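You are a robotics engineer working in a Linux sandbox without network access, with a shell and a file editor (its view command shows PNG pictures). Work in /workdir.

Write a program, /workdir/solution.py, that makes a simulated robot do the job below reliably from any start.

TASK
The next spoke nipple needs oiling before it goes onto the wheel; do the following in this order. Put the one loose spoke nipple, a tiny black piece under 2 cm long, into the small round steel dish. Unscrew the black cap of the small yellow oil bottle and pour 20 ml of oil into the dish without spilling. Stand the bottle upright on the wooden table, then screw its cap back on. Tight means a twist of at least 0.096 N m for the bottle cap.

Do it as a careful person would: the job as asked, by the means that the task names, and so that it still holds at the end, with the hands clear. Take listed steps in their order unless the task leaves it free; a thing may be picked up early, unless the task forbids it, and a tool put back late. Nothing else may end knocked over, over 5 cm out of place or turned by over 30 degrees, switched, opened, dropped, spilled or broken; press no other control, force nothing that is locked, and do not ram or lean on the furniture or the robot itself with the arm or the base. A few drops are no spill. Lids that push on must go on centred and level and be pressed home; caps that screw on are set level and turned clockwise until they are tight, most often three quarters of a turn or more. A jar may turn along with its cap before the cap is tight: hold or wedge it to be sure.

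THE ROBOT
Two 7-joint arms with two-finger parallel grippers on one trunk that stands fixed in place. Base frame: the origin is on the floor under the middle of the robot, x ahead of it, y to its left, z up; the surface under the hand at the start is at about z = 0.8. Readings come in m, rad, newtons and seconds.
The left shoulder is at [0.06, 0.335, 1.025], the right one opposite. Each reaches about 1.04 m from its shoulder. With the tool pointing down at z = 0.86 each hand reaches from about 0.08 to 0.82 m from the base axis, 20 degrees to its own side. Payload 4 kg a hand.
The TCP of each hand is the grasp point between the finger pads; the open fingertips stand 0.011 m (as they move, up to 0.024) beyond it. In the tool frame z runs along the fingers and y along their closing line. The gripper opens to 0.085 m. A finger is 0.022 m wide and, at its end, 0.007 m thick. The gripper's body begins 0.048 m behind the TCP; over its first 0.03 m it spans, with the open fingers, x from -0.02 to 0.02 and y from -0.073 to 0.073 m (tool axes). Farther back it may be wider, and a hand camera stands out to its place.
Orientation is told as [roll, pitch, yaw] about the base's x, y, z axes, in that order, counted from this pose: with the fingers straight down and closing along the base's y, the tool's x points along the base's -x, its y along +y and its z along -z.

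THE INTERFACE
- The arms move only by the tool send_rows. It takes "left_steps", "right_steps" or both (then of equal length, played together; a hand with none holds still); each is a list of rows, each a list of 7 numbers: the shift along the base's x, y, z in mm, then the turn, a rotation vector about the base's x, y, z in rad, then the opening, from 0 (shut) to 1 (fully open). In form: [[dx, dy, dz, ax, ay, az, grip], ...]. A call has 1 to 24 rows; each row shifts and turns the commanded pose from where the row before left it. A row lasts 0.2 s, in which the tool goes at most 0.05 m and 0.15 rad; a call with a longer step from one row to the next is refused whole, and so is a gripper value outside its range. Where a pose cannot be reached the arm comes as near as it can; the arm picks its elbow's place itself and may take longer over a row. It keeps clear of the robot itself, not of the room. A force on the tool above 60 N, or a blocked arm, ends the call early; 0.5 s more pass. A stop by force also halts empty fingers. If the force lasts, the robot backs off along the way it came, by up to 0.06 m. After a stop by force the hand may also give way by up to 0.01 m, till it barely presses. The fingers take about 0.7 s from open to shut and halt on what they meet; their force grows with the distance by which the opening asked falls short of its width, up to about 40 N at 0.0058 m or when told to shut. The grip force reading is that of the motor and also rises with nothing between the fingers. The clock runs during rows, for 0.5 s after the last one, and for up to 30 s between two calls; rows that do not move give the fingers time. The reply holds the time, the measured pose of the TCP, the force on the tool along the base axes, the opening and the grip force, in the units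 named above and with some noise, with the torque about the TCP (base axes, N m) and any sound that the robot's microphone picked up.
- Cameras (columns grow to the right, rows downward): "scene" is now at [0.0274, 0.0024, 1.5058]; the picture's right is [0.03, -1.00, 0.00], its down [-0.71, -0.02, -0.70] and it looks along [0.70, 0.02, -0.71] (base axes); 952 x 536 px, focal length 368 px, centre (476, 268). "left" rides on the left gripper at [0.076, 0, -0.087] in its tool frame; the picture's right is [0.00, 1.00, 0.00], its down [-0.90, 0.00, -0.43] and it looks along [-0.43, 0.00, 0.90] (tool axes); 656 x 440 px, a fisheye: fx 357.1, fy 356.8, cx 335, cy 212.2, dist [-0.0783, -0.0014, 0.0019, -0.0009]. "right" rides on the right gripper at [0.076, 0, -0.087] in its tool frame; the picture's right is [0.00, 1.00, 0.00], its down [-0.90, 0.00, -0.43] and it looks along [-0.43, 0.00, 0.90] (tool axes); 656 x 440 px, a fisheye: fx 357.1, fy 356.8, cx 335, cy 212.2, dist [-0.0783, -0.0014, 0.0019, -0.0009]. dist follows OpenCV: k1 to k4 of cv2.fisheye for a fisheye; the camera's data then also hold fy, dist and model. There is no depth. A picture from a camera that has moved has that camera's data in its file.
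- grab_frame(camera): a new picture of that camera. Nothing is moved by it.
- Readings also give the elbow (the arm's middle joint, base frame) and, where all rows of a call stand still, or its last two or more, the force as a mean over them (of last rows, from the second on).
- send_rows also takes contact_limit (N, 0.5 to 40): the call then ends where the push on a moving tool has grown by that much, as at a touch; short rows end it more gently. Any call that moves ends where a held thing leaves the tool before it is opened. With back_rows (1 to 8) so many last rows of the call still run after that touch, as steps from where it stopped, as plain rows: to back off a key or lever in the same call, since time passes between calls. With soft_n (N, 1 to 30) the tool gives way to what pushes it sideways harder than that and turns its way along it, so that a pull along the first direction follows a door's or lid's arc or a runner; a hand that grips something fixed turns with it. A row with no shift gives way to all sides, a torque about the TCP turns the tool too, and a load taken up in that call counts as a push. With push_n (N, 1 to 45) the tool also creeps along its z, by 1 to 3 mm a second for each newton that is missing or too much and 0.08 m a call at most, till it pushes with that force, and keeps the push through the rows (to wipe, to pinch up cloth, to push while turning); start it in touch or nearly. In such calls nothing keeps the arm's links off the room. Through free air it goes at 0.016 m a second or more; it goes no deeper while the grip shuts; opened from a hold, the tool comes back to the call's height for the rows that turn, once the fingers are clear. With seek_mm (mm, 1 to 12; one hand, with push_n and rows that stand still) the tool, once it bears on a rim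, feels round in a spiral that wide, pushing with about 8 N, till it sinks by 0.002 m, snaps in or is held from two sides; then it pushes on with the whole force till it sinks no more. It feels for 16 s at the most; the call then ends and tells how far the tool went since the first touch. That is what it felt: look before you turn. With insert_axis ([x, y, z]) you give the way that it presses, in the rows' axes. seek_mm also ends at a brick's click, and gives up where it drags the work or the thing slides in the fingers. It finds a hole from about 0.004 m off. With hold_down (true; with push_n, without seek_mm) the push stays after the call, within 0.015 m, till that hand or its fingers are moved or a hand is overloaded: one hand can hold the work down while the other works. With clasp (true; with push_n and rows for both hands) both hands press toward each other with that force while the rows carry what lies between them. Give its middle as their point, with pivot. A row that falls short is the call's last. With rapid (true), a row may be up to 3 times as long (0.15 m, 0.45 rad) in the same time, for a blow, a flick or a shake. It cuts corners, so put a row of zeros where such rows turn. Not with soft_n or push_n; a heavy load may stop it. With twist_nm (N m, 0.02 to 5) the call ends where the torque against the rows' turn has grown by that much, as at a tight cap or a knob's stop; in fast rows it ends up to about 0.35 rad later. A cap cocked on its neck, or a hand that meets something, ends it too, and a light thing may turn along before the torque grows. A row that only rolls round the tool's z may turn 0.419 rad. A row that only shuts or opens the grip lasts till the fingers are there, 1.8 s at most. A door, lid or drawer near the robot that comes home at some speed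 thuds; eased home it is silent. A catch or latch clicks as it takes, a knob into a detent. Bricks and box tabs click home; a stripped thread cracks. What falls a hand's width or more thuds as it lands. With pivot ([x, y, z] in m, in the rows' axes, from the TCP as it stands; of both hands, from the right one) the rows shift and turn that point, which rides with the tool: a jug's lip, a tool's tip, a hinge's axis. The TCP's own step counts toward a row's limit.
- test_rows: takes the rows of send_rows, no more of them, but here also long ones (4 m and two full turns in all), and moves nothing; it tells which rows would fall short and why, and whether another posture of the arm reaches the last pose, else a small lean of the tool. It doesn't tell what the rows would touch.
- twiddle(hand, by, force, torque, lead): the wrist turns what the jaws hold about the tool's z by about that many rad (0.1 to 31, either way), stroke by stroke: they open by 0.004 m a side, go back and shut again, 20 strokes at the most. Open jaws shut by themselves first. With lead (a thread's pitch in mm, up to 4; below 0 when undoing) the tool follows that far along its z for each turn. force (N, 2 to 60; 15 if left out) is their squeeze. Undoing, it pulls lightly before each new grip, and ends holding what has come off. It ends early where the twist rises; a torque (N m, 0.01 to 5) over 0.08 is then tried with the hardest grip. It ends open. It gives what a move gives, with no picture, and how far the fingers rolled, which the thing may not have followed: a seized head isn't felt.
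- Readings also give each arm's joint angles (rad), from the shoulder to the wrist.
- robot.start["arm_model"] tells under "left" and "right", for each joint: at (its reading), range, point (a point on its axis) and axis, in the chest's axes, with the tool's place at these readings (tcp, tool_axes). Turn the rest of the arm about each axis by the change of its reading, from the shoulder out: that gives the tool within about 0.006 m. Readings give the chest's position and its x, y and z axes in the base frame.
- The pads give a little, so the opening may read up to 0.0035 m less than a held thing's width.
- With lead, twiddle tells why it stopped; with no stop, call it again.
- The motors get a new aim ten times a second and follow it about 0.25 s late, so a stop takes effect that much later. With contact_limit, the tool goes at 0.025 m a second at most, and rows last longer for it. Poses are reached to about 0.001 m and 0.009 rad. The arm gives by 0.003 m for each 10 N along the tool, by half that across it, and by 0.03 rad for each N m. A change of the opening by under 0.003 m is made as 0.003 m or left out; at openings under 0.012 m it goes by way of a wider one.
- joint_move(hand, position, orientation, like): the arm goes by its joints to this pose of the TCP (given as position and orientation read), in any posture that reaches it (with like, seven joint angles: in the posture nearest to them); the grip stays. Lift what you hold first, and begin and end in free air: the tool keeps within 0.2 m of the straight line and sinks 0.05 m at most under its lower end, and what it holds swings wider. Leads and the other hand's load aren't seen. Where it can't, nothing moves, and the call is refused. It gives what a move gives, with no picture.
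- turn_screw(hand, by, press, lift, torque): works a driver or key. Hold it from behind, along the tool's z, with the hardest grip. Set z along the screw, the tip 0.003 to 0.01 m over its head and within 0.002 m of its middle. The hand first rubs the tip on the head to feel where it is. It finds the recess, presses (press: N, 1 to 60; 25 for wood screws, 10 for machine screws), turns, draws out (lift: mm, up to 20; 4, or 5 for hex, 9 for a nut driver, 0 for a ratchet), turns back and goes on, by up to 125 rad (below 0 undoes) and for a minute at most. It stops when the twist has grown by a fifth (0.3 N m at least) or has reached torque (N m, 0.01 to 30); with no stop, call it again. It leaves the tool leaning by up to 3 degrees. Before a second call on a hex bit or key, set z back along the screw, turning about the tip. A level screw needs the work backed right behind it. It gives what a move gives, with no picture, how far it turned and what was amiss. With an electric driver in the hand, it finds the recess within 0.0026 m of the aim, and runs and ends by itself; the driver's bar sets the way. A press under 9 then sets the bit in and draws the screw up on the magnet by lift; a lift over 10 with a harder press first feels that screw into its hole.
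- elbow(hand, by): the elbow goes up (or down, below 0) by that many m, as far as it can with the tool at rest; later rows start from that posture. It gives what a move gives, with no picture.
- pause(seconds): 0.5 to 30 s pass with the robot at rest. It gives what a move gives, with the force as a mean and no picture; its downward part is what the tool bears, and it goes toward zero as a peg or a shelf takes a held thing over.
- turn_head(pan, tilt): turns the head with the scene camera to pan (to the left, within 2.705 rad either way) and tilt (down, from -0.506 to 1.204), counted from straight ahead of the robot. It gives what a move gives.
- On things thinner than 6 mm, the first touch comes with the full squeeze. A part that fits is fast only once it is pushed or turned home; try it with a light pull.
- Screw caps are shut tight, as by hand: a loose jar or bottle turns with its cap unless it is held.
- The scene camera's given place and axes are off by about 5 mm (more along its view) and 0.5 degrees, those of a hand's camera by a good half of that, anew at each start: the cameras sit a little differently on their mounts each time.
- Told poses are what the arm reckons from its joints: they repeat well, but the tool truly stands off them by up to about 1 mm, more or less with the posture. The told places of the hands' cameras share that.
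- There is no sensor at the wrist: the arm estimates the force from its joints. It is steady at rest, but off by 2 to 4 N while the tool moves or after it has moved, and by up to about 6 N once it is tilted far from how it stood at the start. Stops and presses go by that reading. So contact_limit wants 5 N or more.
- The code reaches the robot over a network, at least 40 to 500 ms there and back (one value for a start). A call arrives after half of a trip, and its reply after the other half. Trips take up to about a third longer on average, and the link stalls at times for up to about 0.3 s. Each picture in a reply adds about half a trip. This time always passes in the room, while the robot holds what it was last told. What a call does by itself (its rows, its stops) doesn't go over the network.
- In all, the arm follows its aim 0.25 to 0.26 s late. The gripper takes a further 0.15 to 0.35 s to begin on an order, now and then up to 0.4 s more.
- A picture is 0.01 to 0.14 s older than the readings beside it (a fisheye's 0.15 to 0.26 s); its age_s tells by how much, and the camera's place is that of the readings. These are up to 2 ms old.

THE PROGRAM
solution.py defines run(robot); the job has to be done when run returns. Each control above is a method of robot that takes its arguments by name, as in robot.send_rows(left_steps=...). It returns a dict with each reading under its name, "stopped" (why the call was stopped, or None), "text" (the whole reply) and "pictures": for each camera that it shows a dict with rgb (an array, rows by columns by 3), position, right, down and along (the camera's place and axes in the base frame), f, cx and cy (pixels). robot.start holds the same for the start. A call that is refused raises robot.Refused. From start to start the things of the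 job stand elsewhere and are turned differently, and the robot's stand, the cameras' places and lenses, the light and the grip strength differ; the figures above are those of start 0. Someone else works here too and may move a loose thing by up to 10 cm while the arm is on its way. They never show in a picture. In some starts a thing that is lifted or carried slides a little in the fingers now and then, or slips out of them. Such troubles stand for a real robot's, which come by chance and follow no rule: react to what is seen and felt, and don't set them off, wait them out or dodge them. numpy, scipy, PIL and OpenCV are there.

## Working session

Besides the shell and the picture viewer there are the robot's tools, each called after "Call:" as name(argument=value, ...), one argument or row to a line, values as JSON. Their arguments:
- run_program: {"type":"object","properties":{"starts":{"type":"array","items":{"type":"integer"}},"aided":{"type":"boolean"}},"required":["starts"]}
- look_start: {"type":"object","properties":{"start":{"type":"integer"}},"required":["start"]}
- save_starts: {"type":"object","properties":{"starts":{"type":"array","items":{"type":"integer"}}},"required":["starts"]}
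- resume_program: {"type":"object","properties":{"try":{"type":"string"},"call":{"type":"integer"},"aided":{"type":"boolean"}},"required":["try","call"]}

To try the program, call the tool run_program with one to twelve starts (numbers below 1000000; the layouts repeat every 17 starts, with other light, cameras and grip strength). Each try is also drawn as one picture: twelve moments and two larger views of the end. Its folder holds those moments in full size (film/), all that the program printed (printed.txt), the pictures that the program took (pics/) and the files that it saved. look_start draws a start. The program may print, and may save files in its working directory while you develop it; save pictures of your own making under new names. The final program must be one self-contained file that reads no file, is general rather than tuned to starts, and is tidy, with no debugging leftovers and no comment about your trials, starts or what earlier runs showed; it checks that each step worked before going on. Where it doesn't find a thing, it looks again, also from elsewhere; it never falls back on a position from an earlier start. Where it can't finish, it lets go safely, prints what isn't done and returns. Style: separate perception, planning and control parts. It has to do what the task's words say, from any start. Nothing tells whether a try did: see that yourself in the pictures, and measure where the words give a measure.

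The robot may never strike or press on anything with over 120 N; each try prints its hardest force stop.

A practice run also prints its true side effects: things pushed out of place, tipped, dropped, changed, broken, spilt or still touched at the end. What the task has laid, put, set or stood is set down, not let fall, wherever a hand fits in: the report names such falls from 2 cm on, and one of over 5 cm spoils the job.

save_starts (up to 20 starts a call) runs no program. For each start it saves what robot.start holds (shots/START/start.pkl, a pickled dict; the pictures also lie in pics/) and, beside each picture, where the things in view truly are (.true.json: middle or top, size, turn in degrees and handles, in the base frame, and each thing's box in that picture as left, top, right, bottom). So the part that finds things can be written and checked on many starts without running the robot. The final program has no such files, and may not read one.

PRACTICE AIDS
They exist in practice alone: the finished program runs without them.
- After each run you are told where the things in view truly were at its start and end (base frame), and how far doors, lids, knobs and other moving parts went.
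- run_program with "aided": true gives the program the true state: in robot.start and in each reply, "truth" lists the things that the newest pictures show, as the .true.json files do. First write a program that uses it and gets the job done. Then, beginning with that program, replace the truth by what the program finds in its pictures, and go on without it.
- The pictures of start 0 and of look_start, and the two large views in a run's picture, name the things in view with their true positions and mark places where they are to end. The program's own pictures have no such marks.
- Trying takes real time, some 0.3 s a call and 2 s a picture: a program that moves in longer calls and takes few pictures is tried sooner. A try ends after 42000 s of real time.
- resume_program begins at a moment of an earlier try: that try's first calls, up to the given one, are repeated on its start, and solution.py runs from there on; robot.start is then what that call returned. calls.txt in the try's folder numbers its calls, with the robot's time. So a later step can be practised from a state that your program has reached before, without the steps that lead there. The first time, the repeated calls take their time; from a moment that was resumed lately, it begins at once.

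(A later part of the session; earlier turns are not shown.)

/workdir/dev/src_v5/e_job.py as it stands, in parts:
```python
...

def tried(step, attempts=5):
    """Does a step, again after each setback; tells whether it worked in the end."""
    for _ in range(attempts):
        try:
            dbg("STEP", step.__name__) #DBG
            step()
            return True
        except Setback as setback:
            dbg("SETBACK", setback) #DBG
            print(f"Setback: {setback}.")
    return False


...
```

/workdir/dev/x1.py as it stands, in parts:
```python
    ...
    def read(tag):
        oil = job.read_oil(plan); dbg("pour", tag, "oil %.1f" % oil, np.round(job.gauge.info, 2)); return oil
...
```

Call:
run_program(
  starts=[3040,3045,51234,77777,123457,250003,314159,420001,555556,678901,808081,999331],
)

```text
start 3040: the program ran to its end; ended at 252 s after 139 calls; force stops 0; side effects: none; picture: runs/036_start3040/film.png
truly, at the start (base frame, m): nipple dish middle [0.374, -0.002, 0.811], turned 47.0 degrees; oil bottle middle [0.338, 0.25, 0.846], turned -88.0 degrees; lacing table top [0.64, -0.03, 0.8], turned -90.0 degrees; bottle cap middle [0.338, 0.25, 0.888], turned -88.0 degrees; spoke middle [0.548, 0.044, 0.802], turned 176.0 degrees; spoke middle [0.562, 0.034, 0.802], turned 4.0 degrees; spoke middle [0.589, 0.018, 0.802], turned 4.0 degrees; spoke middle [0.576, 0.035, 0.802], turned 177.0 degrees; spoke middle [0.617, 0.029, 0.802], turned 4.0 degrees; spoke middle [0.604, 0.047, 0.802], turned 5.0 degrees; spoke middle [0.631, 0.036, 0.802], turned 177.0 degrees; spoke middle [0.645, 0.028, 0.802], turned 177.0 degrees; spoke middle [0.66, 0.022, 0.802], turned 178.0 degrees; spoke middle [0.674, 0.024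, 0.802], turned 178.0 degrees; spoke middle [0.686, 0.033, 0.802], turned 178.0 degrees; spoke middle [0.701, 0.039, 0.802], turned 5.0 degrees
truly, at the end (base frame, m): nipple dish middle [0.374, -0.002, 0.811], turned 47.0 degrees; oil bottle middle [0.339, 0.198, 0.846], turned -92.0 degrees; lacing table top [0.64, -0.03, 0.8], turned -90.0 degrees; bottle cap middle [0.339, 0.198, 0.889], turned -3.0 degrees; shop rag middle [0.625, 0.452, 0.801], its own corners [[0.521, 0.494, 0.801], [0.522, 0.494, 0.803], [0.721, 0.503, 0.802], [0.72, 0.505, 0.801]], 52% lying open; spoke key middle [0.633, -0.532, 0.804], turned 30.0 degrees; kitchen scale tare button middle [0.445, -0.724, 0.879], slid to -0.0 (shut 0.0, open 0.002)
truly, parts that move: kitchen scale tare button slides from 0 (shut) to 2 (open) mm: -0 at the start, -0 to -0 on the way, -0 at the end
Done, with about 21 ml of oil in the dish.

start 3045: the program ran to its end; ended at 306 s after 150 calls; force stops 0; side effects: none; picture: runs/036_start3045/film.png
truly, at the start (base frame, m): nipple dish middle [0.424, -0.035, 0.811], turned -44.0 degrees; oil bottle middle [0.534, 0.206, 0.846], turned -78.0 degrees; lacing table top [0.69, 0.02, 0.8], turned -90.0 degrees; bottle cap middle [0.534, 0.206, 0.888], turned -78.0 degrees; spoke middle [0.598, 0.094, 0.802], turned 176.0 degrees; spoke middle [0.612, 0.084, 0.802], turned 4.0 degrees; spoke middle [0.639, 0.068, 0.802], turned 4.0 degrees; spoke middle [0.626, 0.085, 0.802], turned 177.0 degrees; spoke middle [0.654, 0.097, 0.802], turned 5.0 degrees; spoke middle [0.667, 0.079, 0.802], turned 4.0 degrees; spoke middle [0.681, 0.086, 0.802], turned 177.0 degrees
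truly, at the end (base frame, m): nipple dish middle [0.424, -0.035, 0.811], turned -43.0 degrees; oil bottle middle [0.48, 0.11, 0.846], turned -77.0 degrees; lacing table top [0.69, 0.02, 0.8], turned -90.0 degrees; bottle cap middle [0.48, 0.11, 0.889], turned 14.0 degrees; shop rag middle [0.675, 0.502, 0.801], its own corners [[0.571, 0.544, 0.801], [0.572, 0.544, 0.803], [0.771, 0.553, 0.802], [0.77, 0.556, 0.801]], 52% lying open; kitchen scale tare button middle [0.495, -0.674, 0.879], slid to -0.0 (shut 0.0, open 0.002); spoke key middle [0.683, -0.482, 0.804], turned 30.0 degrees
truly, parts that move: kitchen scale tare button slides from 0 (shut) to 2 (open) mm: -0 at the start, -0 to -0 on the way, -0 at the end
Done, with about 20 ml of oil in the dish.

start 51234: the program ran to its end; ended at 270 s after 141 calls; force stops 0; side effects: none; picture: runs/036_start51234/film.png
truly, at the start (base frame, m): nipple dish middle [0.407, 0.104, 0.811], turned 100.0 degrees; oil bottle middle [0.366, 0.286, 0.846], turned 70.0 degrees; lacing table top [0.64, 0.07, 0.8], turned -90.0 degrees; bottle cap middle [0.366, 0.286, 0.888], turned 70.0 degrees; spoke middle [0.548, 0.144, 0.802], turned 176.0 degrees; spoke middle [0.562, 0.134, 0.802], turned 4.0 degrees; spoke middle [0.576, 0.135, 0.802], turned 177.0 degrees; spoke middle [0.589, 0.118, 0.802], turned 4.0 degrees; spoke middle [0.604, 0.147, 0.802], turned 5.0 degrees; spoke middle [0.617, 0.129, 0.802], turned 4.0 degrees; spoke middle [0.631, 0.136, 0.802], turned 177.0 degrees; spoke middle [0.645, 0.128, 0.802], turned 177.0 degrees; spoke middle [0.66, 0.122, 0.802], turned 178.0 degrees; spoke middle [0.674, 0.124, 0.802], turned 178.0 degrees; spoke middle [0.686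, 0.133, 0.802], turned 178.0 degrees; spoke middle [0.701, 0.139, 0.802], turned 5.0 degrees
truly, at the end (base frame, m): spoke nipple middle [0.404, 0.104, 0.81], turned -82.0 degrees; nipple dish middle [0.407, 0.104, 0.811], turned 100.0 degrees; oil bottle middle [0.492, 0.002, 0.846], turned 69.0 degrees; lacing table top [0.64, 0.07, 0.8], turned -90.0 degrees; kitchen scale tare button middle [0.445, -0.624, 0.879], slid to -0.0 (shut 0.0, open 0.002); spoke key middle [0.633, -0.432, 0.804], turned 30.0 degrees; shop rag middle [0.625, 0.552, 0.801], its own corners [[0.521, 0.594, 0.801], [0.522, 0.594, 0.803], [0.721, 0.603, 0.802], [0.72, 0.605, 0.801]], 52% lying open; bottle cap middle [0.492, 0.002, 0.889], turned 157.0 degrees; spoke middle [0.548, 0.144, 0.802], turned 176.0 degrees; spoke middle [0.562, 0.134, 0.802], turned 4.0 degrees; spoke middle [0.576, 0.135, 0.802], turned 177.0 degrees; spoke middle [0.604, 0.147, 0.802], turned 5.0 degrees; kitchen scale middle [0.5, -0.71, 0.869], turned 180.0 degrees; spoke middle [0.589, 0.118, 0.802], turned 4.0 degrees; spoke middle [0.617, 0.129, 0.802], turned 4.0 degrees; spoke middle [0.631, 0.136, 0.802], turned 177.0 degrees
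truly, parts that move: kitchen scale tare button slides from 0 (shut) to 2 (open) mm: -0 at the start, -0 to -0 on the way, -0 at the end
Done, with about 20 ml of oil in the dish.

start 77777: the program ran to its end; ended at 271 s after 143 calls; force stops 0; side effects: none; picture: runs/036_start77777/film.png
truly, at the start (base frame, m): spoke nipple middle [0.557, -0.171, 0.803], turned -91.0 degrees; nipple dish middle [0.424, -0.035, 0.811], turned -44.0 degrees; oil bottle middle [0.534, 0.206, 0.846], turned -78.0 degrees; lacing table top [0.69, 0.02, 0.8], turned -90.0 degrees; bottle cap middle [0.534, 0.206, 0.888], turned -78.0 degrees; spoke middle [0.598, 0.094, 0.802], turned 176.0 degrees; spoke middle [0.612, 0.084, 0.802], turned 4.0 degrees; spoke middle [0.626, 0.085, 0.802], turned 177.0 degrees; spoke middle [0.654, 0.097, 0.802], turned 5.0 degrees; spoke middle [0.639, 0.068, 0.802], turned 4.0 degrees; spoke middle [0.667, 0.079, 0.802], turned 4.0 degrees; spoke middle [0.681, 0.086, 0.802], turned 177.0 degrees; spoke middle [0.695, 0.078, 0.802], turned 177.0 degrees; spoke middle [0.71, 0.072, 0.802], turned 178.0 degrees; spoke middle [0.724, 0.074, 0.802], turned 178.0 degrees; spoke middle [0.736, 0.082, 0.802], turned 178.0 degrees
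truly, at the end (base frame, m): nipple dish middle [0.424, -0.035, 0.811], turned -44.0 degrees; oil bottle middle [0.48, 0.109, 0.846], turned -77.0 degrees; lacing table top [0.69, 0.02, 0.8], turned -90.0 degrees; bottle cap middle [0.48, 0.109, 0.889], turned 12.0 degrees; shop rag middle [0.675, 0.502, 0.801], its own corners [[0.571, 0.544, 0.801], [0.572, 0.544, 0.803], [0.771, 0.553, 0.802], [0.77, 0.555, 0.801]], 52% lying open; kitchen scale tare button middle [0.495, -0.674, 0.879], slid to -0.0 (shut 0.0, open 0.002); spoke key middle [0.683, -0.482, 0.804], turned 30.0 degrees
truly, parts that move: kitchen scale tare button slides from 0 (shut) to 2 (open) mm: -0 at the start, -0 to -0 on the way, -0 at the end
Done, with about 20 ml of oil in the dish.

start 123457: the program ran to its end; ended at 352 s after 204 calls; force stops 0; side effects: none; picture: runs/036_start123457/film.png
truly, at the start (base frame, m): nipple dish middle [0.324, -0.045, 0.811], turned 73.0 degrees; oil bottle middle [0.411, 0.347, 0.846], turned -133.0 degrees; lacing table top [0.64, 0.02, 0.8], turned -90.0 degrees; bottle cap middle [0.411, 0.347, 0.888], turned -133.0 degrees; spoke middle [0.548, 0.094, 0.802], turned 176.0 degrees; spoke middle [0.562, 0.084, 0.802], turned 4.0 degrees; spoke middle [0.576, 0.085, 0.802], turned 177.0 degrees; spoke middle [0.589, 0.068, 0.802], turned 4.0 degrees; spoke middle [0.604, 0.097, 0.802], turned 5.0 degrees
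truly, at the end (base frame, m): nipple dish middle [0.324, -0.045, 0.811], turned 73.0 degrees; oil bottle middle [0.36, 0.2, 0.846], turned -135.0 degrees; lacing table top [0.64, 0.02, 0.8], turned -90.0 degrees; bottle cap middle [0.36, 0.2, 0.889], turned -42.0 degrees; shop rag middle [0.625, 0.502, 0.801], its own corners [[0.521, 0.544, 0.801], [0.522, 0.544, 0.803], [0.721, 0.553, 0.802], [0.72, 0.555, 0.801]], 52% lying open; spoke key middle [0.633, -0.482, 0.804], turned 30.0 degrees; kitchen scale tare button middle [0.445, -0.674, 0.879], slid to -0.0 (shut 0.0, open 0.002); spoke middle [0.548, 0.094, 0.802], turned 176.0 degrees
truly, parts that move: kitchen scale tare button slides from 0 (shut) to 2 (open) mm: -0 at the start, -0 to -0 on the way, -0 at the end
Setback: the left hand was stopped in row 1 (left hand): the held thing left the tool; the commanded pose is now the measured one.
Setback: the left hand was stopped in row 7 (left hand): the held thing left the tool; the commanded pose is now the measured one.
Setback: the left hand was stopped in row 4 (left hand): the held thing left the tool; the commanded pose is now the measured one.
Setback: the left hand was stopped in row 4 (left hand): the held thing left the tool; the commanded pose is now the measured one.
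Done, with about 20 ml of oil in the dish.

start 250003: the program ran to its end; ended at 312 s after 161 calls; force stops 0; side effects: none; picture: runs/036_start250003/film.png
truly, at the start (base frame, m): nipple dish middle [0.39, -0.059, 0.811], turned 72.0 degrees; oil bottle middle [0.553, 0.281, 0.846], turned -53.0 degrees; lacing table top [0.69, 0.07, 0.8], turned -90.0 degrees; bottle cap middle [0.553, 0.281, 0.888], turned -53.0 degrees; spoke middle [0.612, 0.134, 0.802], turned 4.0 degrees; spoke middle [0.598, 0.144, 0.802], turned 176.0 degrees; spoke middle [0.639, 0.118, 0.802], turned 4.0 degrees; spoke middle [0.626, 0.135, 0.802], turned 177.0 degrees; spoke middle [0.667, 0.129, 0.802], turned 4.0 degrees; spoke middle [0.654, 0.147, 0.802], turned 5.0 degrees; spoke middle [0.681, 0.136, 0.802], turned 177.0 degrees; spoke middle [0.695, 0.128, 0.802], turned 177.0 degrees
truly, at the end (base frame, m): nipple dish middle [0.39, -0.059, 0.811], turned 72.0 degrees; oil bottle middle [0.46, 0.127, 0.846], turned -48.0 degrees; lacing table top [0.69, 0.07, 0.8], turned -90.0 degrees; bottle cap middle [0.46, 0.127, 0.888], turned 38.0 degrees; kitchen scale tare button middle [0.495, -0.624, 0.879], slid to -0.0 (shut 0.0, open 0.002); spoke key middle [0.683, -0.432, 0.804], turned 30.0 degrees; shop rag middle [0.675, 0.552, 0.801], its own corners [[0.571, 0.594, 0.801], [0.572, 0.594, 0.803], [0.771, 0.603, 0.802], [0.77, 0.605, 0.801]], 52% lying open; spoke middle [0.598, 0.144, 0.802], turned 176.0 degrees; large sprocket middle [0.28, -0.68, 0.861], turned -90.0 degrees; spoke middle [0.612, 0.134, 0.802], turned 4.0 degrees; spoke middle [0.626, 0.135, 0.802], turned 177.0 degrees
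truly, parts that move: kitchen scale tare button slides from 0 (shut) to 2 (open) mm: -0 at the start, -0 to -0 on the way, -0 at the end
Setback: the left hand was stopped in row 4 (left hand): the held thing left the tool; the commanded pose is now the measured one.
Done, with about 20 ml of oil in the dish.

start 314159: the program ran to its end; ended at 273 s after 138 calls; force stops 0; side effects: none; picture: runs/036_start314159/film.png
truly, at the start (base frame, m): nipple dish middle [0.385, 0.112, 0.811], turned -156.0 degrees; oil bottle middle [0.539, -0.089, 0.846], turned 1.0 degrees; lacing table top [0.69, -0.03, 0.8], turned -90.0 degrees; bottle cap middle [0.539, -0.089, 0.888], turned 1.0 degrees; spoke middle [0.598, 0.044, 0.802], turned 176.0 degrees; spoke middle [0.612, 0.034, 0.802], turned 4.0 degrees; spoke middle [0.626, 0.035, 0.802], turned 177.0 degrees; spoke middle [0.654, 0.047, 0.802], turned 5.0 degrees; spoke middle [0.639, 0.018, 0.802], turned 4.0 degrees; spoke middle [0.667, 0.029, 0.802], turned 4.0 degrees; spoke middle [0.681, 0.036, 0.802], turned 177.0 degrees; spoke middle [0.695, 0.028, 0.802], turned 177.0 degrees
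truly, at the end (base frame, m): nipple dish middle [0.385, 0.112, 0.811], turned -156.0 degrees; oil bottle middle [0.538, -0.088, 0.846], turned 1.0 degrees; lacing table top [0.69, -0.03, 0.8], turned -90.0 degrees; bottle cap middle [0.538, -0.088, 0.889], turned 91.0 degrees; shop rag middle [0.675, 0.452, 0.801], its own corners [[0.571, 0.494, 0.801], [0.572, 0.494, 0.803], [0.771, 0.503, 0.802], [0.77, 0.506, 0.801]], 52% lying open; spoke key middle [0.683, -0.532, 0.804], turned 30.0 degrees; kitchen scale tare button middle [0.495, -0.724, 0.879], slid to -0.0 (shut 0.0, open 0.002)
truly, parts that move: kitchen scale tare button slides from 0 (shut) to 2 (open) mm: -0 at the start, -0 to -0 on the way, -0 at the end
Done, with about 20 ml of oil in the dish.

start 420001: the program ran to its end; ended at 278 s after 135 calls; force stops 0; side effects: none; picture: runs/036_start420001/film.png
truly, at the start (base frame, m): nipple dish middle [0.385, 0.112, 0.811], turned -156.0 degrees; oil bottle middle [0.539, -0.089, 0.846], turned 1.0 degrees; lacing table top [0.69, -0.03, 0.8], turned -90.0 degrees; bottle cap middle [0.539, -0.089, 0.888], turned 1.0 degrees; spoke middle [0.598, 0.044, 0.802], turned 176.0 degrees; spoke middle [0.612, 0.034, 0.802], turned 4.0 degrees; spoke middle [0.626, 0.035, 0.802], turned 177.0 degrees; spoke middle [0.639, 0.018, 0.802], turned 4.0 degrees; spoke middle [0.654, 0.047, 0.802], turned 5.0 degrees; spoke middle [0.667, 0.029, 0.802], turned 4.0 degrees; spoke middle [0.681, 0.036, 0.802], turned 177.0 degrees; spoke middle [0.695, 0.028, 0.802], turned 177.0 degrees; spoke middle [0.71, 0.022, 0.802], turned 178.0 degrees; spoke middle [0.724, 0.024, 0.802], turned 178.0 degrees; spoke middle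 [0.736, 0.032, 0.802], turned 178.0 degrees; spoke middle [0.751, 0.039, 0.802], turned 5.0 degrees
truly, at the end (base frame, m): nipple dish middle [0.385, 0.112, 0.811], turned -156.0 degrees; oil bottle middle [0.539, -0.088, 0.846], turned 6.0 degrees; lacing table top [0.69, -0.03, 0.8], turned -90.0 degrees; bottle cap middle [0.539, -0.088, 0.889], turned 91.0 degrees; shop rag middle [0.675, 0.452, 0.801], its own corners [[0.571, 0.494, 0.801], [0.572, 0.494, 0.803], [0.771, 0.503, 0.802], [0.77, 0.505, 0.801]], 52% lying open; spoke key middle [0.683, -0.532, 0.804], turned 30.0 degrees; kitchen scale tare button middle [0.495, -0.724, 0.879], slid to -0.0 (shut 0.0, open 0.002)
truly, parts that move: kitchen scale tare button slides from 0 (shut) to 2 (open) mm: -0 at the start, -0 to -0 on the way, -0 at the end
Done, with about 20 ml of oil in the dish.

start 555556: the program ran to its end; ended at 302 s after 144 calls; force stops 0; side effects: none; picture: runs/036_start555556/film.png
truly, at the start (base frame, m): spoke nipple middle [0.507, -0.121, 0.803], turned -91.0 degrees; nipple dish middle [0.407, 0.104, 0.811], turned 100.0 degrees; oil bottle middle [0.366, 0.286, 0.846], turned 70.0 degrees; lacing table top [0.64, 0.07, 0.8], turned -90.0 degrees; bottle cap middle [0.366, 0.286, 0.888], turned 70.0 degrees; shop rag middle [0.625, 0.552, 0.801], its own corners [[0.521, 0.594, 0.801], [0.522, 0.594, 0.803], [0.721, 0.603, 0.802], [0.72, 0.605, 0.801]], 52% lying open; spoke middle [0.548, 0.144, 0.802], turned 176.0 degrees; spoke middle [0.562, 0.134, 0.802], turned 4.0 degrees; spoke middle [0.589, 0.118, 0.802], turned 4.0 degrees; spoke middle [0.576, 0.135, 0.802], turned 177.0 degrees
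truly, at the end (base frame, m): nipple dish middle [0.407, 0.104, 0.811], turned 100.0 degrees; oil bottle middle [0.331, 0.21, 0.846], turned 67.0 degrees; lacing table top [0.64, 0.07, 0.8], turned -90.0 degrees; bottle cap middle [0.331, 0.21, 0.889], turned 155.0 degrees; kitchen scale tare button middle [0.445, -0.624, 0.879], slid to -0.0 (shut 0.0, open 0.002); spoke key middle [0.633, -0.432, 0.804], turned 30.0 degrees; shop rag middle [0.625, 0.552, 0.801], its own corners [[0.521, 0.594, 0.801], [0.522, 0.594, 0.803], [0.721, 0.603, 0.802], [0.72, 0.605, 0.801]], 52% lying open; spoke middle [0.548, 0.144, 0.802], turned 176.0 degrees; spoke middle [0.562, 0.134, 0.802], turned 4.0 degrees; spoke middle [0.576, 0.135, 0.802], turned 177.0 degrees; spoke middle [0.604, 0.147, 0.802], turned 5.0 degrees; kitchen scale middle [0.5, -0.71, 0.869], turned 180.0 degrees; spoke middle [0.589, 0.118, 0.802], turned 4.0 degrees; spoke middle [0.617, 0.129, 0.802], turned 4.0 degrees; spoke middle [0.631, 0.136, 0.802], turned 177.0 degrees
truly, parts that move: kitchen scale tare button slides from 0 (shut) to 2 (open) mm: -0 at the start, -0 to -0 on the way, -0 at the end
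Done, with about 20 ml of oil in the dish.

start 678901: the program ran to its end; ended at 258 s after 138 calls; force stops 0; side effects: none; picture: runs/036_start678901/film.png
truly, at the start (base frame, m): nipple dish middle [0.4, 0.081, 0.811], turned -90.0 degrees; oil bottle middle [0.507, 0.158, 0.846], turned -105.0 degrees; lacing table top [0.64, 0.07, 0.8], turned -90.0 degrees; bottle cap middle [0.507, 0.158, 0.888], turned -105.0 degrees; spoke middle [0.548, 0.144, 0.802], turned 176.0 degrees; spoke middle [0.562, 0.134, 0.802], turned 4.0 degrees; spoke middle [0.576, 0.135, 0.802], turned 177.0 degrees; spoke middle [0.604, 0.147, 0.802], turned 5.0 degrees; spoke middle [0.589, 0.118, 0.802], turned 4.0 degrees
truly, at the end (base frame, m): nipple dish middle [0.4, 0.081, 0.811], turned -90.0 degrees; oil bottle middle [0.51, 0.011, 0.846], turned -105.0 degrees; lacing table top [0.64, 0.07, 0.8], turned -90.0 degrees; kitchen scale tare button middle [0.445, -0.624, 0.879], slid to -0.0 (shut 0.0, open 0.002); spoke key middle [0.633, -0.432, 0.804], turned 30.0 degrees; shop rag middle [0.625, 0.552, 0.801], its own corners [[0.521, 0.594, 0.801], [0.522, 0.594, 0.803], [0.721, 0.603, 0.802], [0.72, 0.606, 0.801]], 52% lying open; bottle cap middle [0.51, 0.011, 0.889], turned -13.0 degrees; spoke middle [0.548, 0.144, 0.802], turned 176.0 degrees; spoke middle [0.562, 0.134, 0.802], turned 4.0 degrees; spoke middle [0.576, 0.135, 0.802], turned 177.0 degrees; spoke middle [0.604, 0.147, 0.802], turned 5.0 degrees; kitchen scale middle [0.5, -0.71, 0.869], turned 180.0 degrees; spoke middle [0.589, 0.118, 0.802], turned 4.0 degrees; spoke middle [0.617, 0.129, 0.802], turned 4.0 degrees; spoke middle [0.631, 0.136, 0.802], turned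 177.0 degrees
truly, parts that move: kitchen scale tare button slides from 0 (shut) to 2 (open) mm: -0 at the start, -0 to -0 on the way, -0 at the end
Done, with about 21 ml of oil in the dish.

start 808081: the program ran to its end; ended at 334 s after 147 calls; force stops 0; side effects: none; picture: runs/036_start808081/film.png
truly, at the start (base frame, m): spoke nipple middle [0.507, -0.171, 0.803], turned -91.0 degrees; nipple dish middle [0.324, -0.045, 0.811], turned 73.0 degrees; oil bottle middle [0.411, 0.347, 0.846], turned -133.0 degrees; lacing table top [0.64, 0.02, 0.8], turned -90.0 degrees; bottle cap middle [0.411, 0.347, 0.888], turned -133.0 degrees; spoke middle [0.548, 0.094, 0.802], turned 176.0 degrees; spoke middle [0.562, 0.084, 0.802], turned 4.0 degrees; spoke middle [0.576, 0.085, 0.802], turned 177.0 degrees; spoke middle [0.604, 0.097, 0.802], turned 5.0 degrees; spoke middle [0.589, 0.068, 0.802], turned 4.0 degrees; shop rag middle [0.625, 0.502, 0.801], its own corners [[0.521, 0.544, 0.801], [0.522, 0.544, 0.803], [0.721, 0.553, 0.802], [0.72, 0.555, 0.801]], 52% lying open; spoke middle [0.617, 0.079, 0.802], turned 4.0 degrees; spoke middle [0.631, 0.086, 0.802], turned 177.0 degrees; spoke middle [0.645, 0.078, 0.802], turned 177.0 degrees; spoke middle [0.66, 0.072, 0.802], turned 178.0 degrees; spoke middle [0.674, 0.074, 0.802], turned 178.0 degrees
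truly, at the end (base frame, m): nipple dish middle [0.324, -0.045, 0.811], turned 73.0 degrees; oil bottle middle [0.361, 0.201, 0.846], turned -134.0 degrees; lacing table top [0.64, 0.02, 0.8], turned -90.0 degrees; bottle cap middle [0.361, 0.201, 0.889], turned -43.0 degrees; shop rag middle [0.625, 0.502, 0.801], its own corners [[0.521, 0.544, 0.801], [0.522, 0.544, 0.803], [0.721, 0.553, 0.802], [0.72, 0.555, 0.801]], 52% lying open; spoke key middle [0.633, -0.482, 0.804], turned 30.0 degrees; kitchen scale tare button middle [0.445, -0.674, 0.879], slid to -0.0 (shut 0.0, open 0.002); spoke middle [0.548, 0.094, 0.802], turned 176.0 degrees
truly, parts that move: kitchen scale tare button slides from 0 (shut) to 2 (open) mm: -0 at the start, -0 to -0 on the way, -0 at the end
Done, with about 20 ml of oil in the dish.

start 999331: the program ran to its end; ended at 366 s after 181 calls; force stops 0; side effects: none; picture: runs/036_start999331/film.png
truly, at the start (base frame, m): spoke nipple middle [0.507, -0.171, 0.803], turned -91.0 degrees; nipple dish middle [0.324, -0.045, 0.811], turned 73.0 degrees; oil bottle middle [0.411, 0.347, 0.846], turned -133.0 degrees; lacing table top [0.64, 0.02, 0.8], turned -90.0 degrees; bottle cap middle [0.411, 0.347, 0.888], turned -133.0 degrees; spoke middle [0.562, 0.084, 0.802], turned 4.0 degrees; spoke middle [0.548, 0.094, 0.802], turned 176.0 degrees; spoke middle [0.589, 0.068, 0.802], turned 4.0 degrees; spoke middle [0.576, 0.085, 0.802], turned 177.0 degrees; spoke middle [0.617, 0.079, 0.802], turned 4.0 degrees; spoke middle [0.604, 0.097, 0.802], turned 5.0 degrees; spoke middle [0.631, 0.086, 0.802], turned 177.0 degrees; spoke middle [0.645, 0.078, 0.802], turned 177.0 degrees;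 spoke middle [0.66, 0.072, 0.802], turned 178.0 degrees; spoke middle [0.674, 0.074, 0.802], turned 178.0 degrees; shop rag middle [0.625, 0.502, 0.801], its own corners [[0.521, 0.544, 0.801], [0.522, 0.544, 0.803], [0.721, 0.553, 0.802], [0.72, 0.555, 0.801]], 52% lying open
truly, at the end (base frame, m): nipple dish middle [0.324, -0.045, 0.811], turned 73.0 degrees; oil bottle middle [0.36, 0.199, 0.846], turned -134.0 degrees; lacing table top [0.64, 0.02, 0.8], turned -90.0 degrees; bottle cap middle [0.36, 0.199, 0.889], turned -135.0 degrees; shop rag middle [0.625, 0.502, 0.801], its own corners [[0.521, 0.544, 0.801], [0.522, 0.544, 0.803], [0.721, 0.553, 0.802], [0.72, 0.555, 0.801]], 52% lying open; spoke key middle [0.633, -0.482, 0.804], turned 30.0 degrees; kitchen scale tare button middle [0.445, -0.674, 0.879], slid to -0.0 (shut 0.0, open 0.002); spoke middle [0.548, 0.094, 0.802], turned 176.0 degrees
truly, parts that move: kitchen scale tare button slides from 0 (shut) to 2 (open) mm: -0 at the start, -0 to -0 on the way, -0 at the end
Setback: the cap has slid in the fingers.
Done, with about 20 ml of oil in the dish.
```

```bash
cd /workdir/dev; python3 ver.py 036; cmp ../solution.py ../runs/036_start3040/solution.py && echo same; grep -n -c "" ../runs/036_start123457/calls.txt; sed -n 30,120p ../runs/036_start123457/calls.txt | awk '{printf "%s:%s:%s ", $1,$2,substr($4,1,4)}'
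```

```text
036_start123457 rim z 0.8165 colour/level: 10.7/0.4 14.8/17.6 15.4/17.6 18.5/20.0 18.9/20.5
036_start250003 rim z 0.8230 colour/level: 18.2/18.8 18.2/18.8 18.4/18.8 19.0/19.2 19.5/20.0
036_start3040 rim z 0.8084 colour/level: 11.9/7.2 15.7/16.8 16.5/16.4 17.8/17.2 20.1/20.0
036_start3045 rim z 0.8144 colour/level: 11.2/0.4 15.1/16.4 15.8/16.4 18.3/18.8 19.4/19.6
036_start314159 rim z 0.8244 colour/level: 11.7/0.0 16.1/16.0 16.2/16.4 17.6/17.6 20.5/19.6
036_start420001 rim z 0.8208 colour/level: 11.4/0.0 15.0/15.2 15.4/15.6 18.5/17.6 19.8/18.4
036_start51234 rim z 0.8205 colour/level: 12.1/1.2 16.6/16.4 17.5/16.8 18.9/18.0 20.8/18.8
036_start555556 rim z 0.8182 colour/level: 12.3/6.8 16.0/16.0 16.4/16.8 18.4/18.0 20.1/20.0
036_start678901 rim z 0.8221 colour/level: 11.7/0.8 16.5/16.4 16.8/16.8 17.9/17.6 20.9/18.0
036_start77777 rim z 0.8175 colour/level: 11.7/0.8 16.3/17.6 16.9/18.0 17.7/18.8 20.0/20.0
036_start808081 rim z 0.8192 colour/level: 15.9/17.2 16.2/17.6 16.8/18.0 19.1/20.0 20.2/20.5
036_start999331 rim z 0.8271 colour/level: 16.3/18.0 16.8/18.4 17.9/19.2 18.2/19.2 20.2/20.5
same
204
30:41.3:send 31:44.5:send 32:44.7:grab 33:47.0:send 34:47.1:grab 35:49.3:send 36:49.5:grab 37:52.2:send 38:52.3:grab 39:54.2:send 40:55.2:send 41:57.5:send 42:59.1:send 43:60.6:send 44:61.8:send 45:62.0:grab 46:64.2:send 47:64.4:grab 48:66.6:send 49:66.7:grab 50:68.1:send 51:70.5:send 52:70.6:grab 53:72.4:send 54:74.6:send 55:74.8:grab 56:76.4:send 57:78.6:send 58:80.0:send 59:80.2:grab 60:82.3:send 61:82.5:grab 62:87.1:send 63:87.3:grab 64:88.7:send 65:90.2:send 66:91.0:send 67:91.9:send 68:128.6:twid 69:130.3:send 70:132.3:send 71:132.5:grab 72:133.8:send 73:137.4:send 74:138.9:send 75:140.8:send 76:141.6:send 77:143.3:send 78:144.9:send 79:146.4:send 80:148.4:send 81:148.6:grab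 82:150.7:send 83:150.9:grab 84:153.3:send 85:153.5:grab 86:155.8:send 87:155.9:grab 88:158.1:send 89:158.3:grab 90:159.3:send 91:161.2:send 92:162.1:send 93:163.7:send 94:165.4:send 95:166.8:send 96:168.1:send 97:168.2:grab 98:170.4:send 99:170.6:grab 100:172.8:send 101:173.0:grab 102:175.6:send 103:175.8:grab 104:176.8:send 105:178.3:send 106:179.2:send 107:181.3:send 108:182.9:send 109:184.4:send 110:185.8:send 111:185.9:grab 112:188.2:send 113:188.3:grab 114:190.5:send 115:190.7:grab 116:193.1:send 117:193.3:grab 118:194.3:send 119:195.8:send 120:197.8:send 
```

View /workdir/runs/036_start123457/film.png

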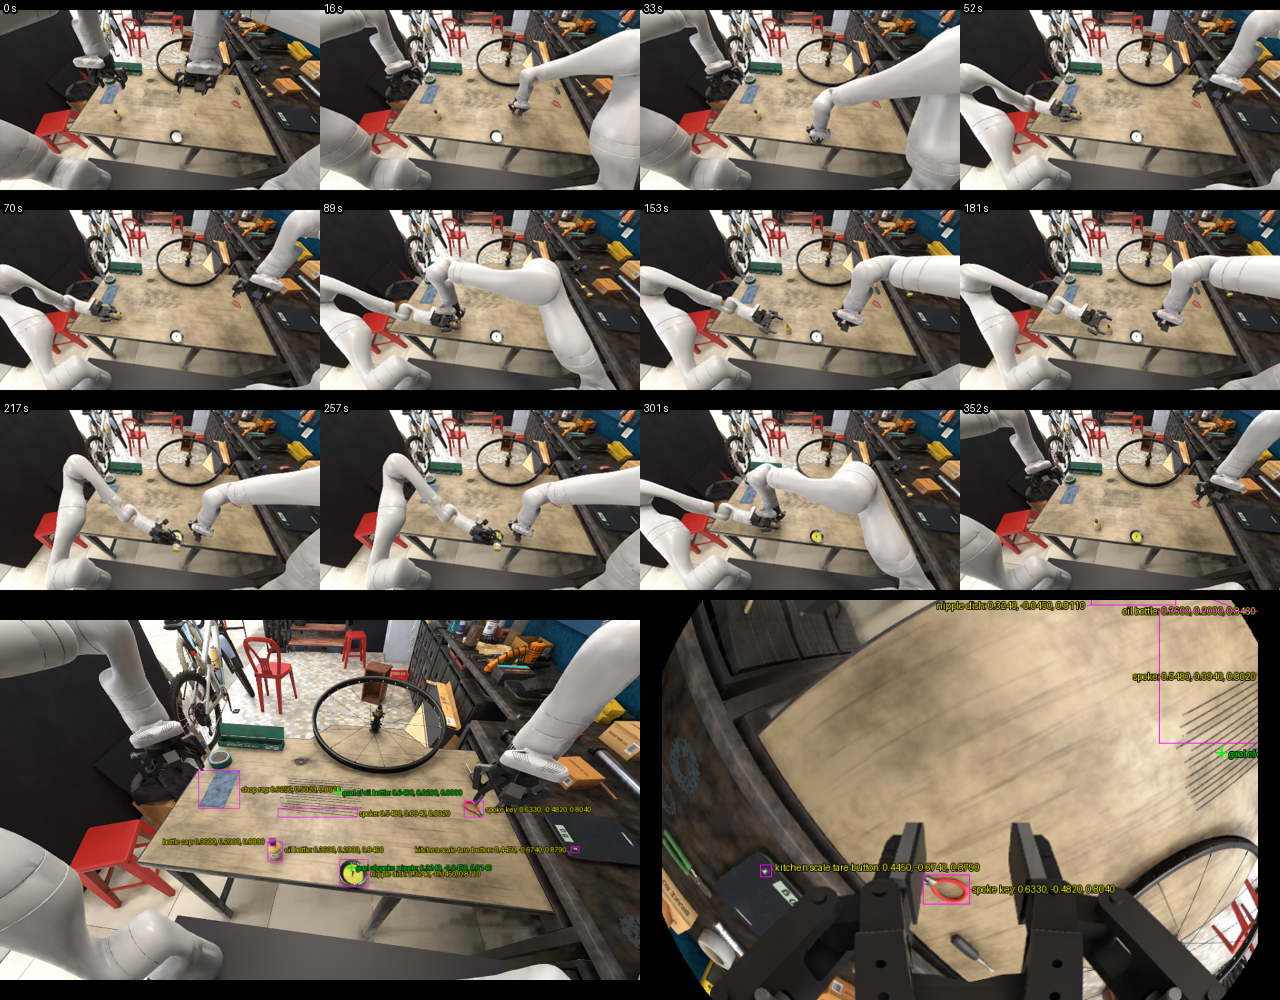

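View /tmp/a.png

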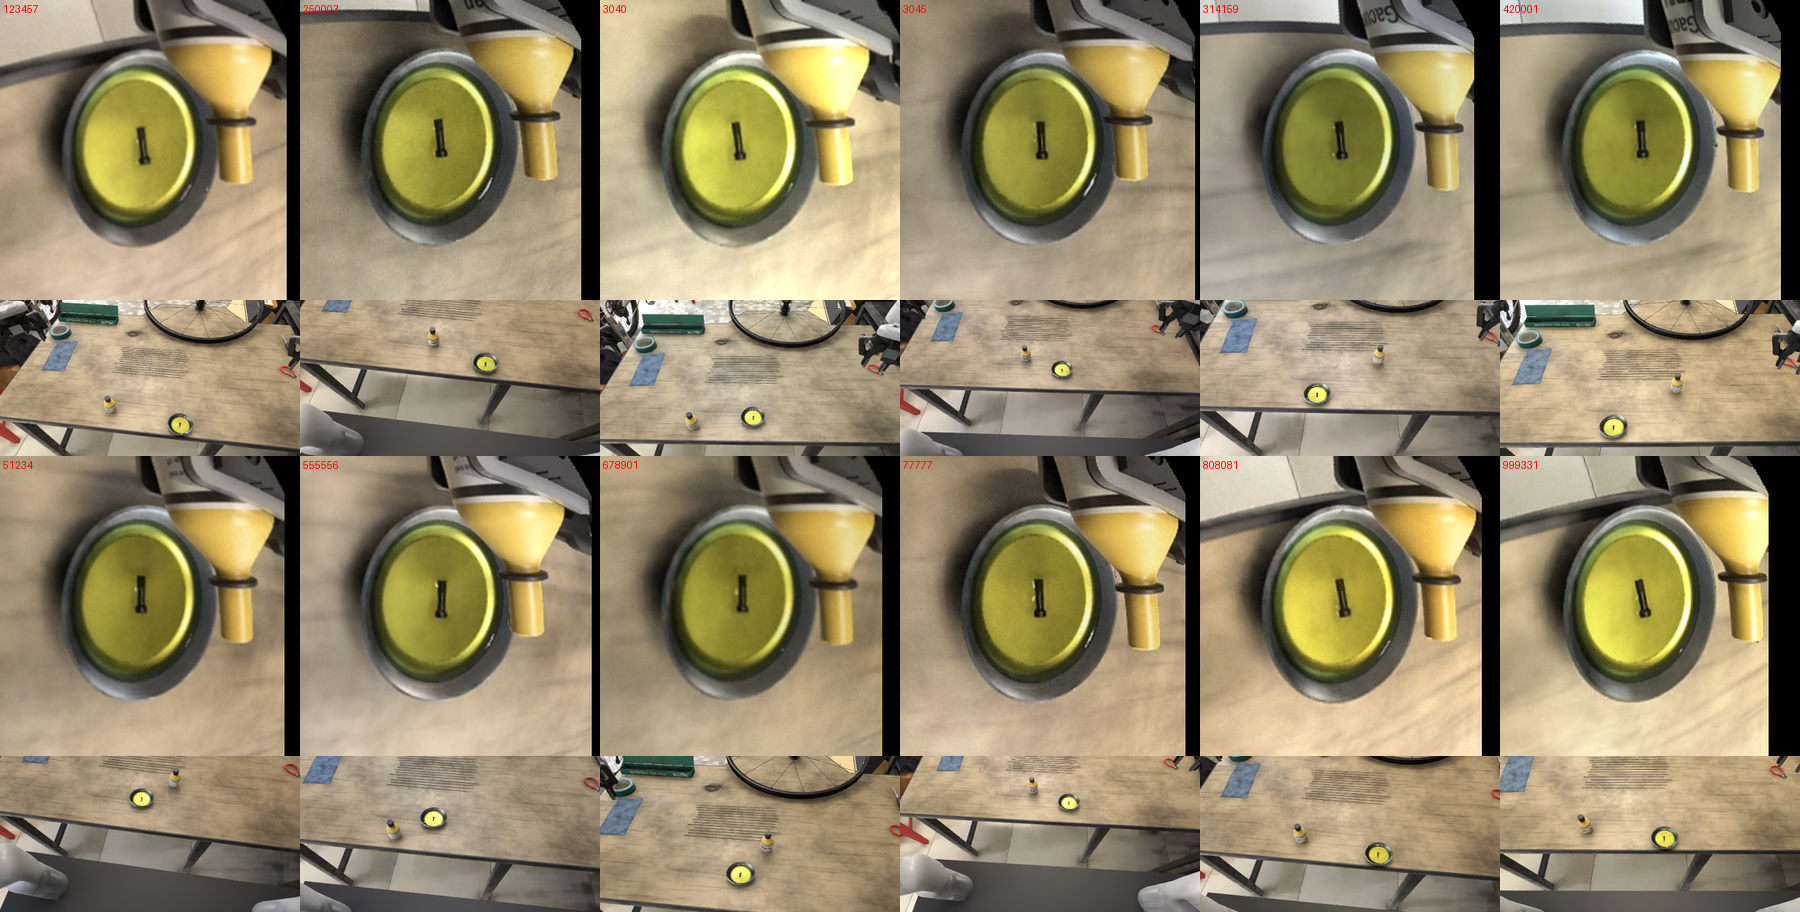

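View /workdir/runs/036_start999331/film.png

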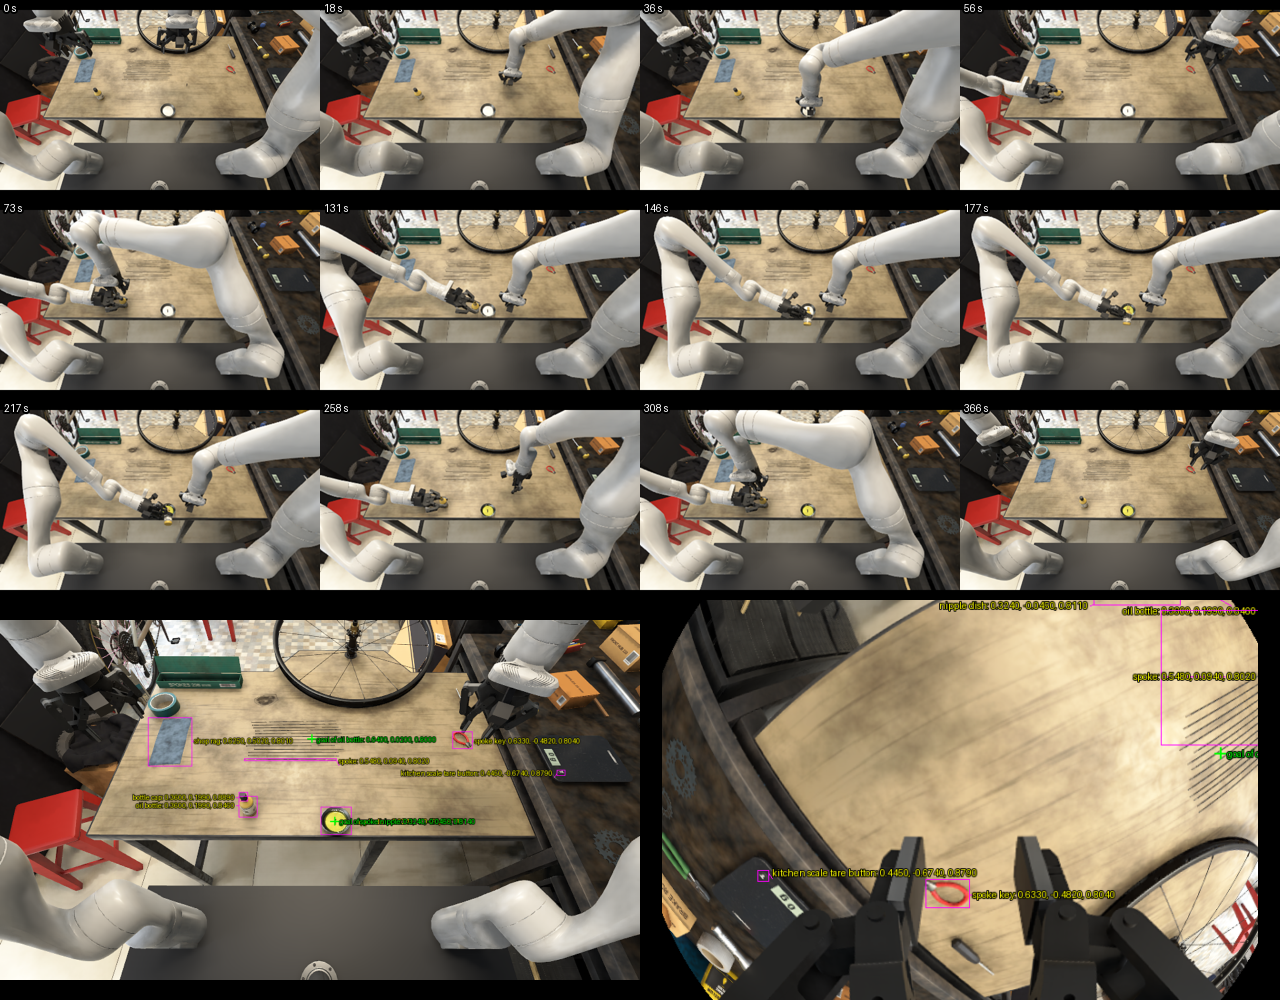

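```bash
cd /workdir/dev; sed -i 's/def tried(step, attempts=5):/def tried(step, attempts=9):/' src/e_job.py && python3 build.py final && diff ../solution.py final_v5.py; python3 - <<'E'
import ast,re
src=open('/workdir/solution.py').read(); t=ast.parse(src)
names=[n.name for n in ast.walk(t) if isinstance(n,(ast.FunctionDef,ast.ClassDef))]
names+=[x.id for n in t.body if isinstance(n,ast.Assign) for x in n.targets if isinstance(x,ast.Name)]
print('unused:',[n for n in names if len(re.findall(r'\b'+n+r'\b',src))<2])
print('file use:',re.findall(r'\bopen\(|np\.load|imread|pickle|truth',src), 'long lines:',sum(len(l)>120 for l in src.splitlines()))
print([n%17 for n in (6001,6004,6005,6008,6009,6010,6011,6012,6013,6016)])
E
cp ../solution.py final_v6.py
```

```text
1537 lines
1512c1512
< def tried(step, attempts=9):
---
> def tried(step, attempts=5):
unused: []
file use: [] long lines: 0
[0, 3, 4, 7, 8, 9, 10, 11, 12, 15]
```

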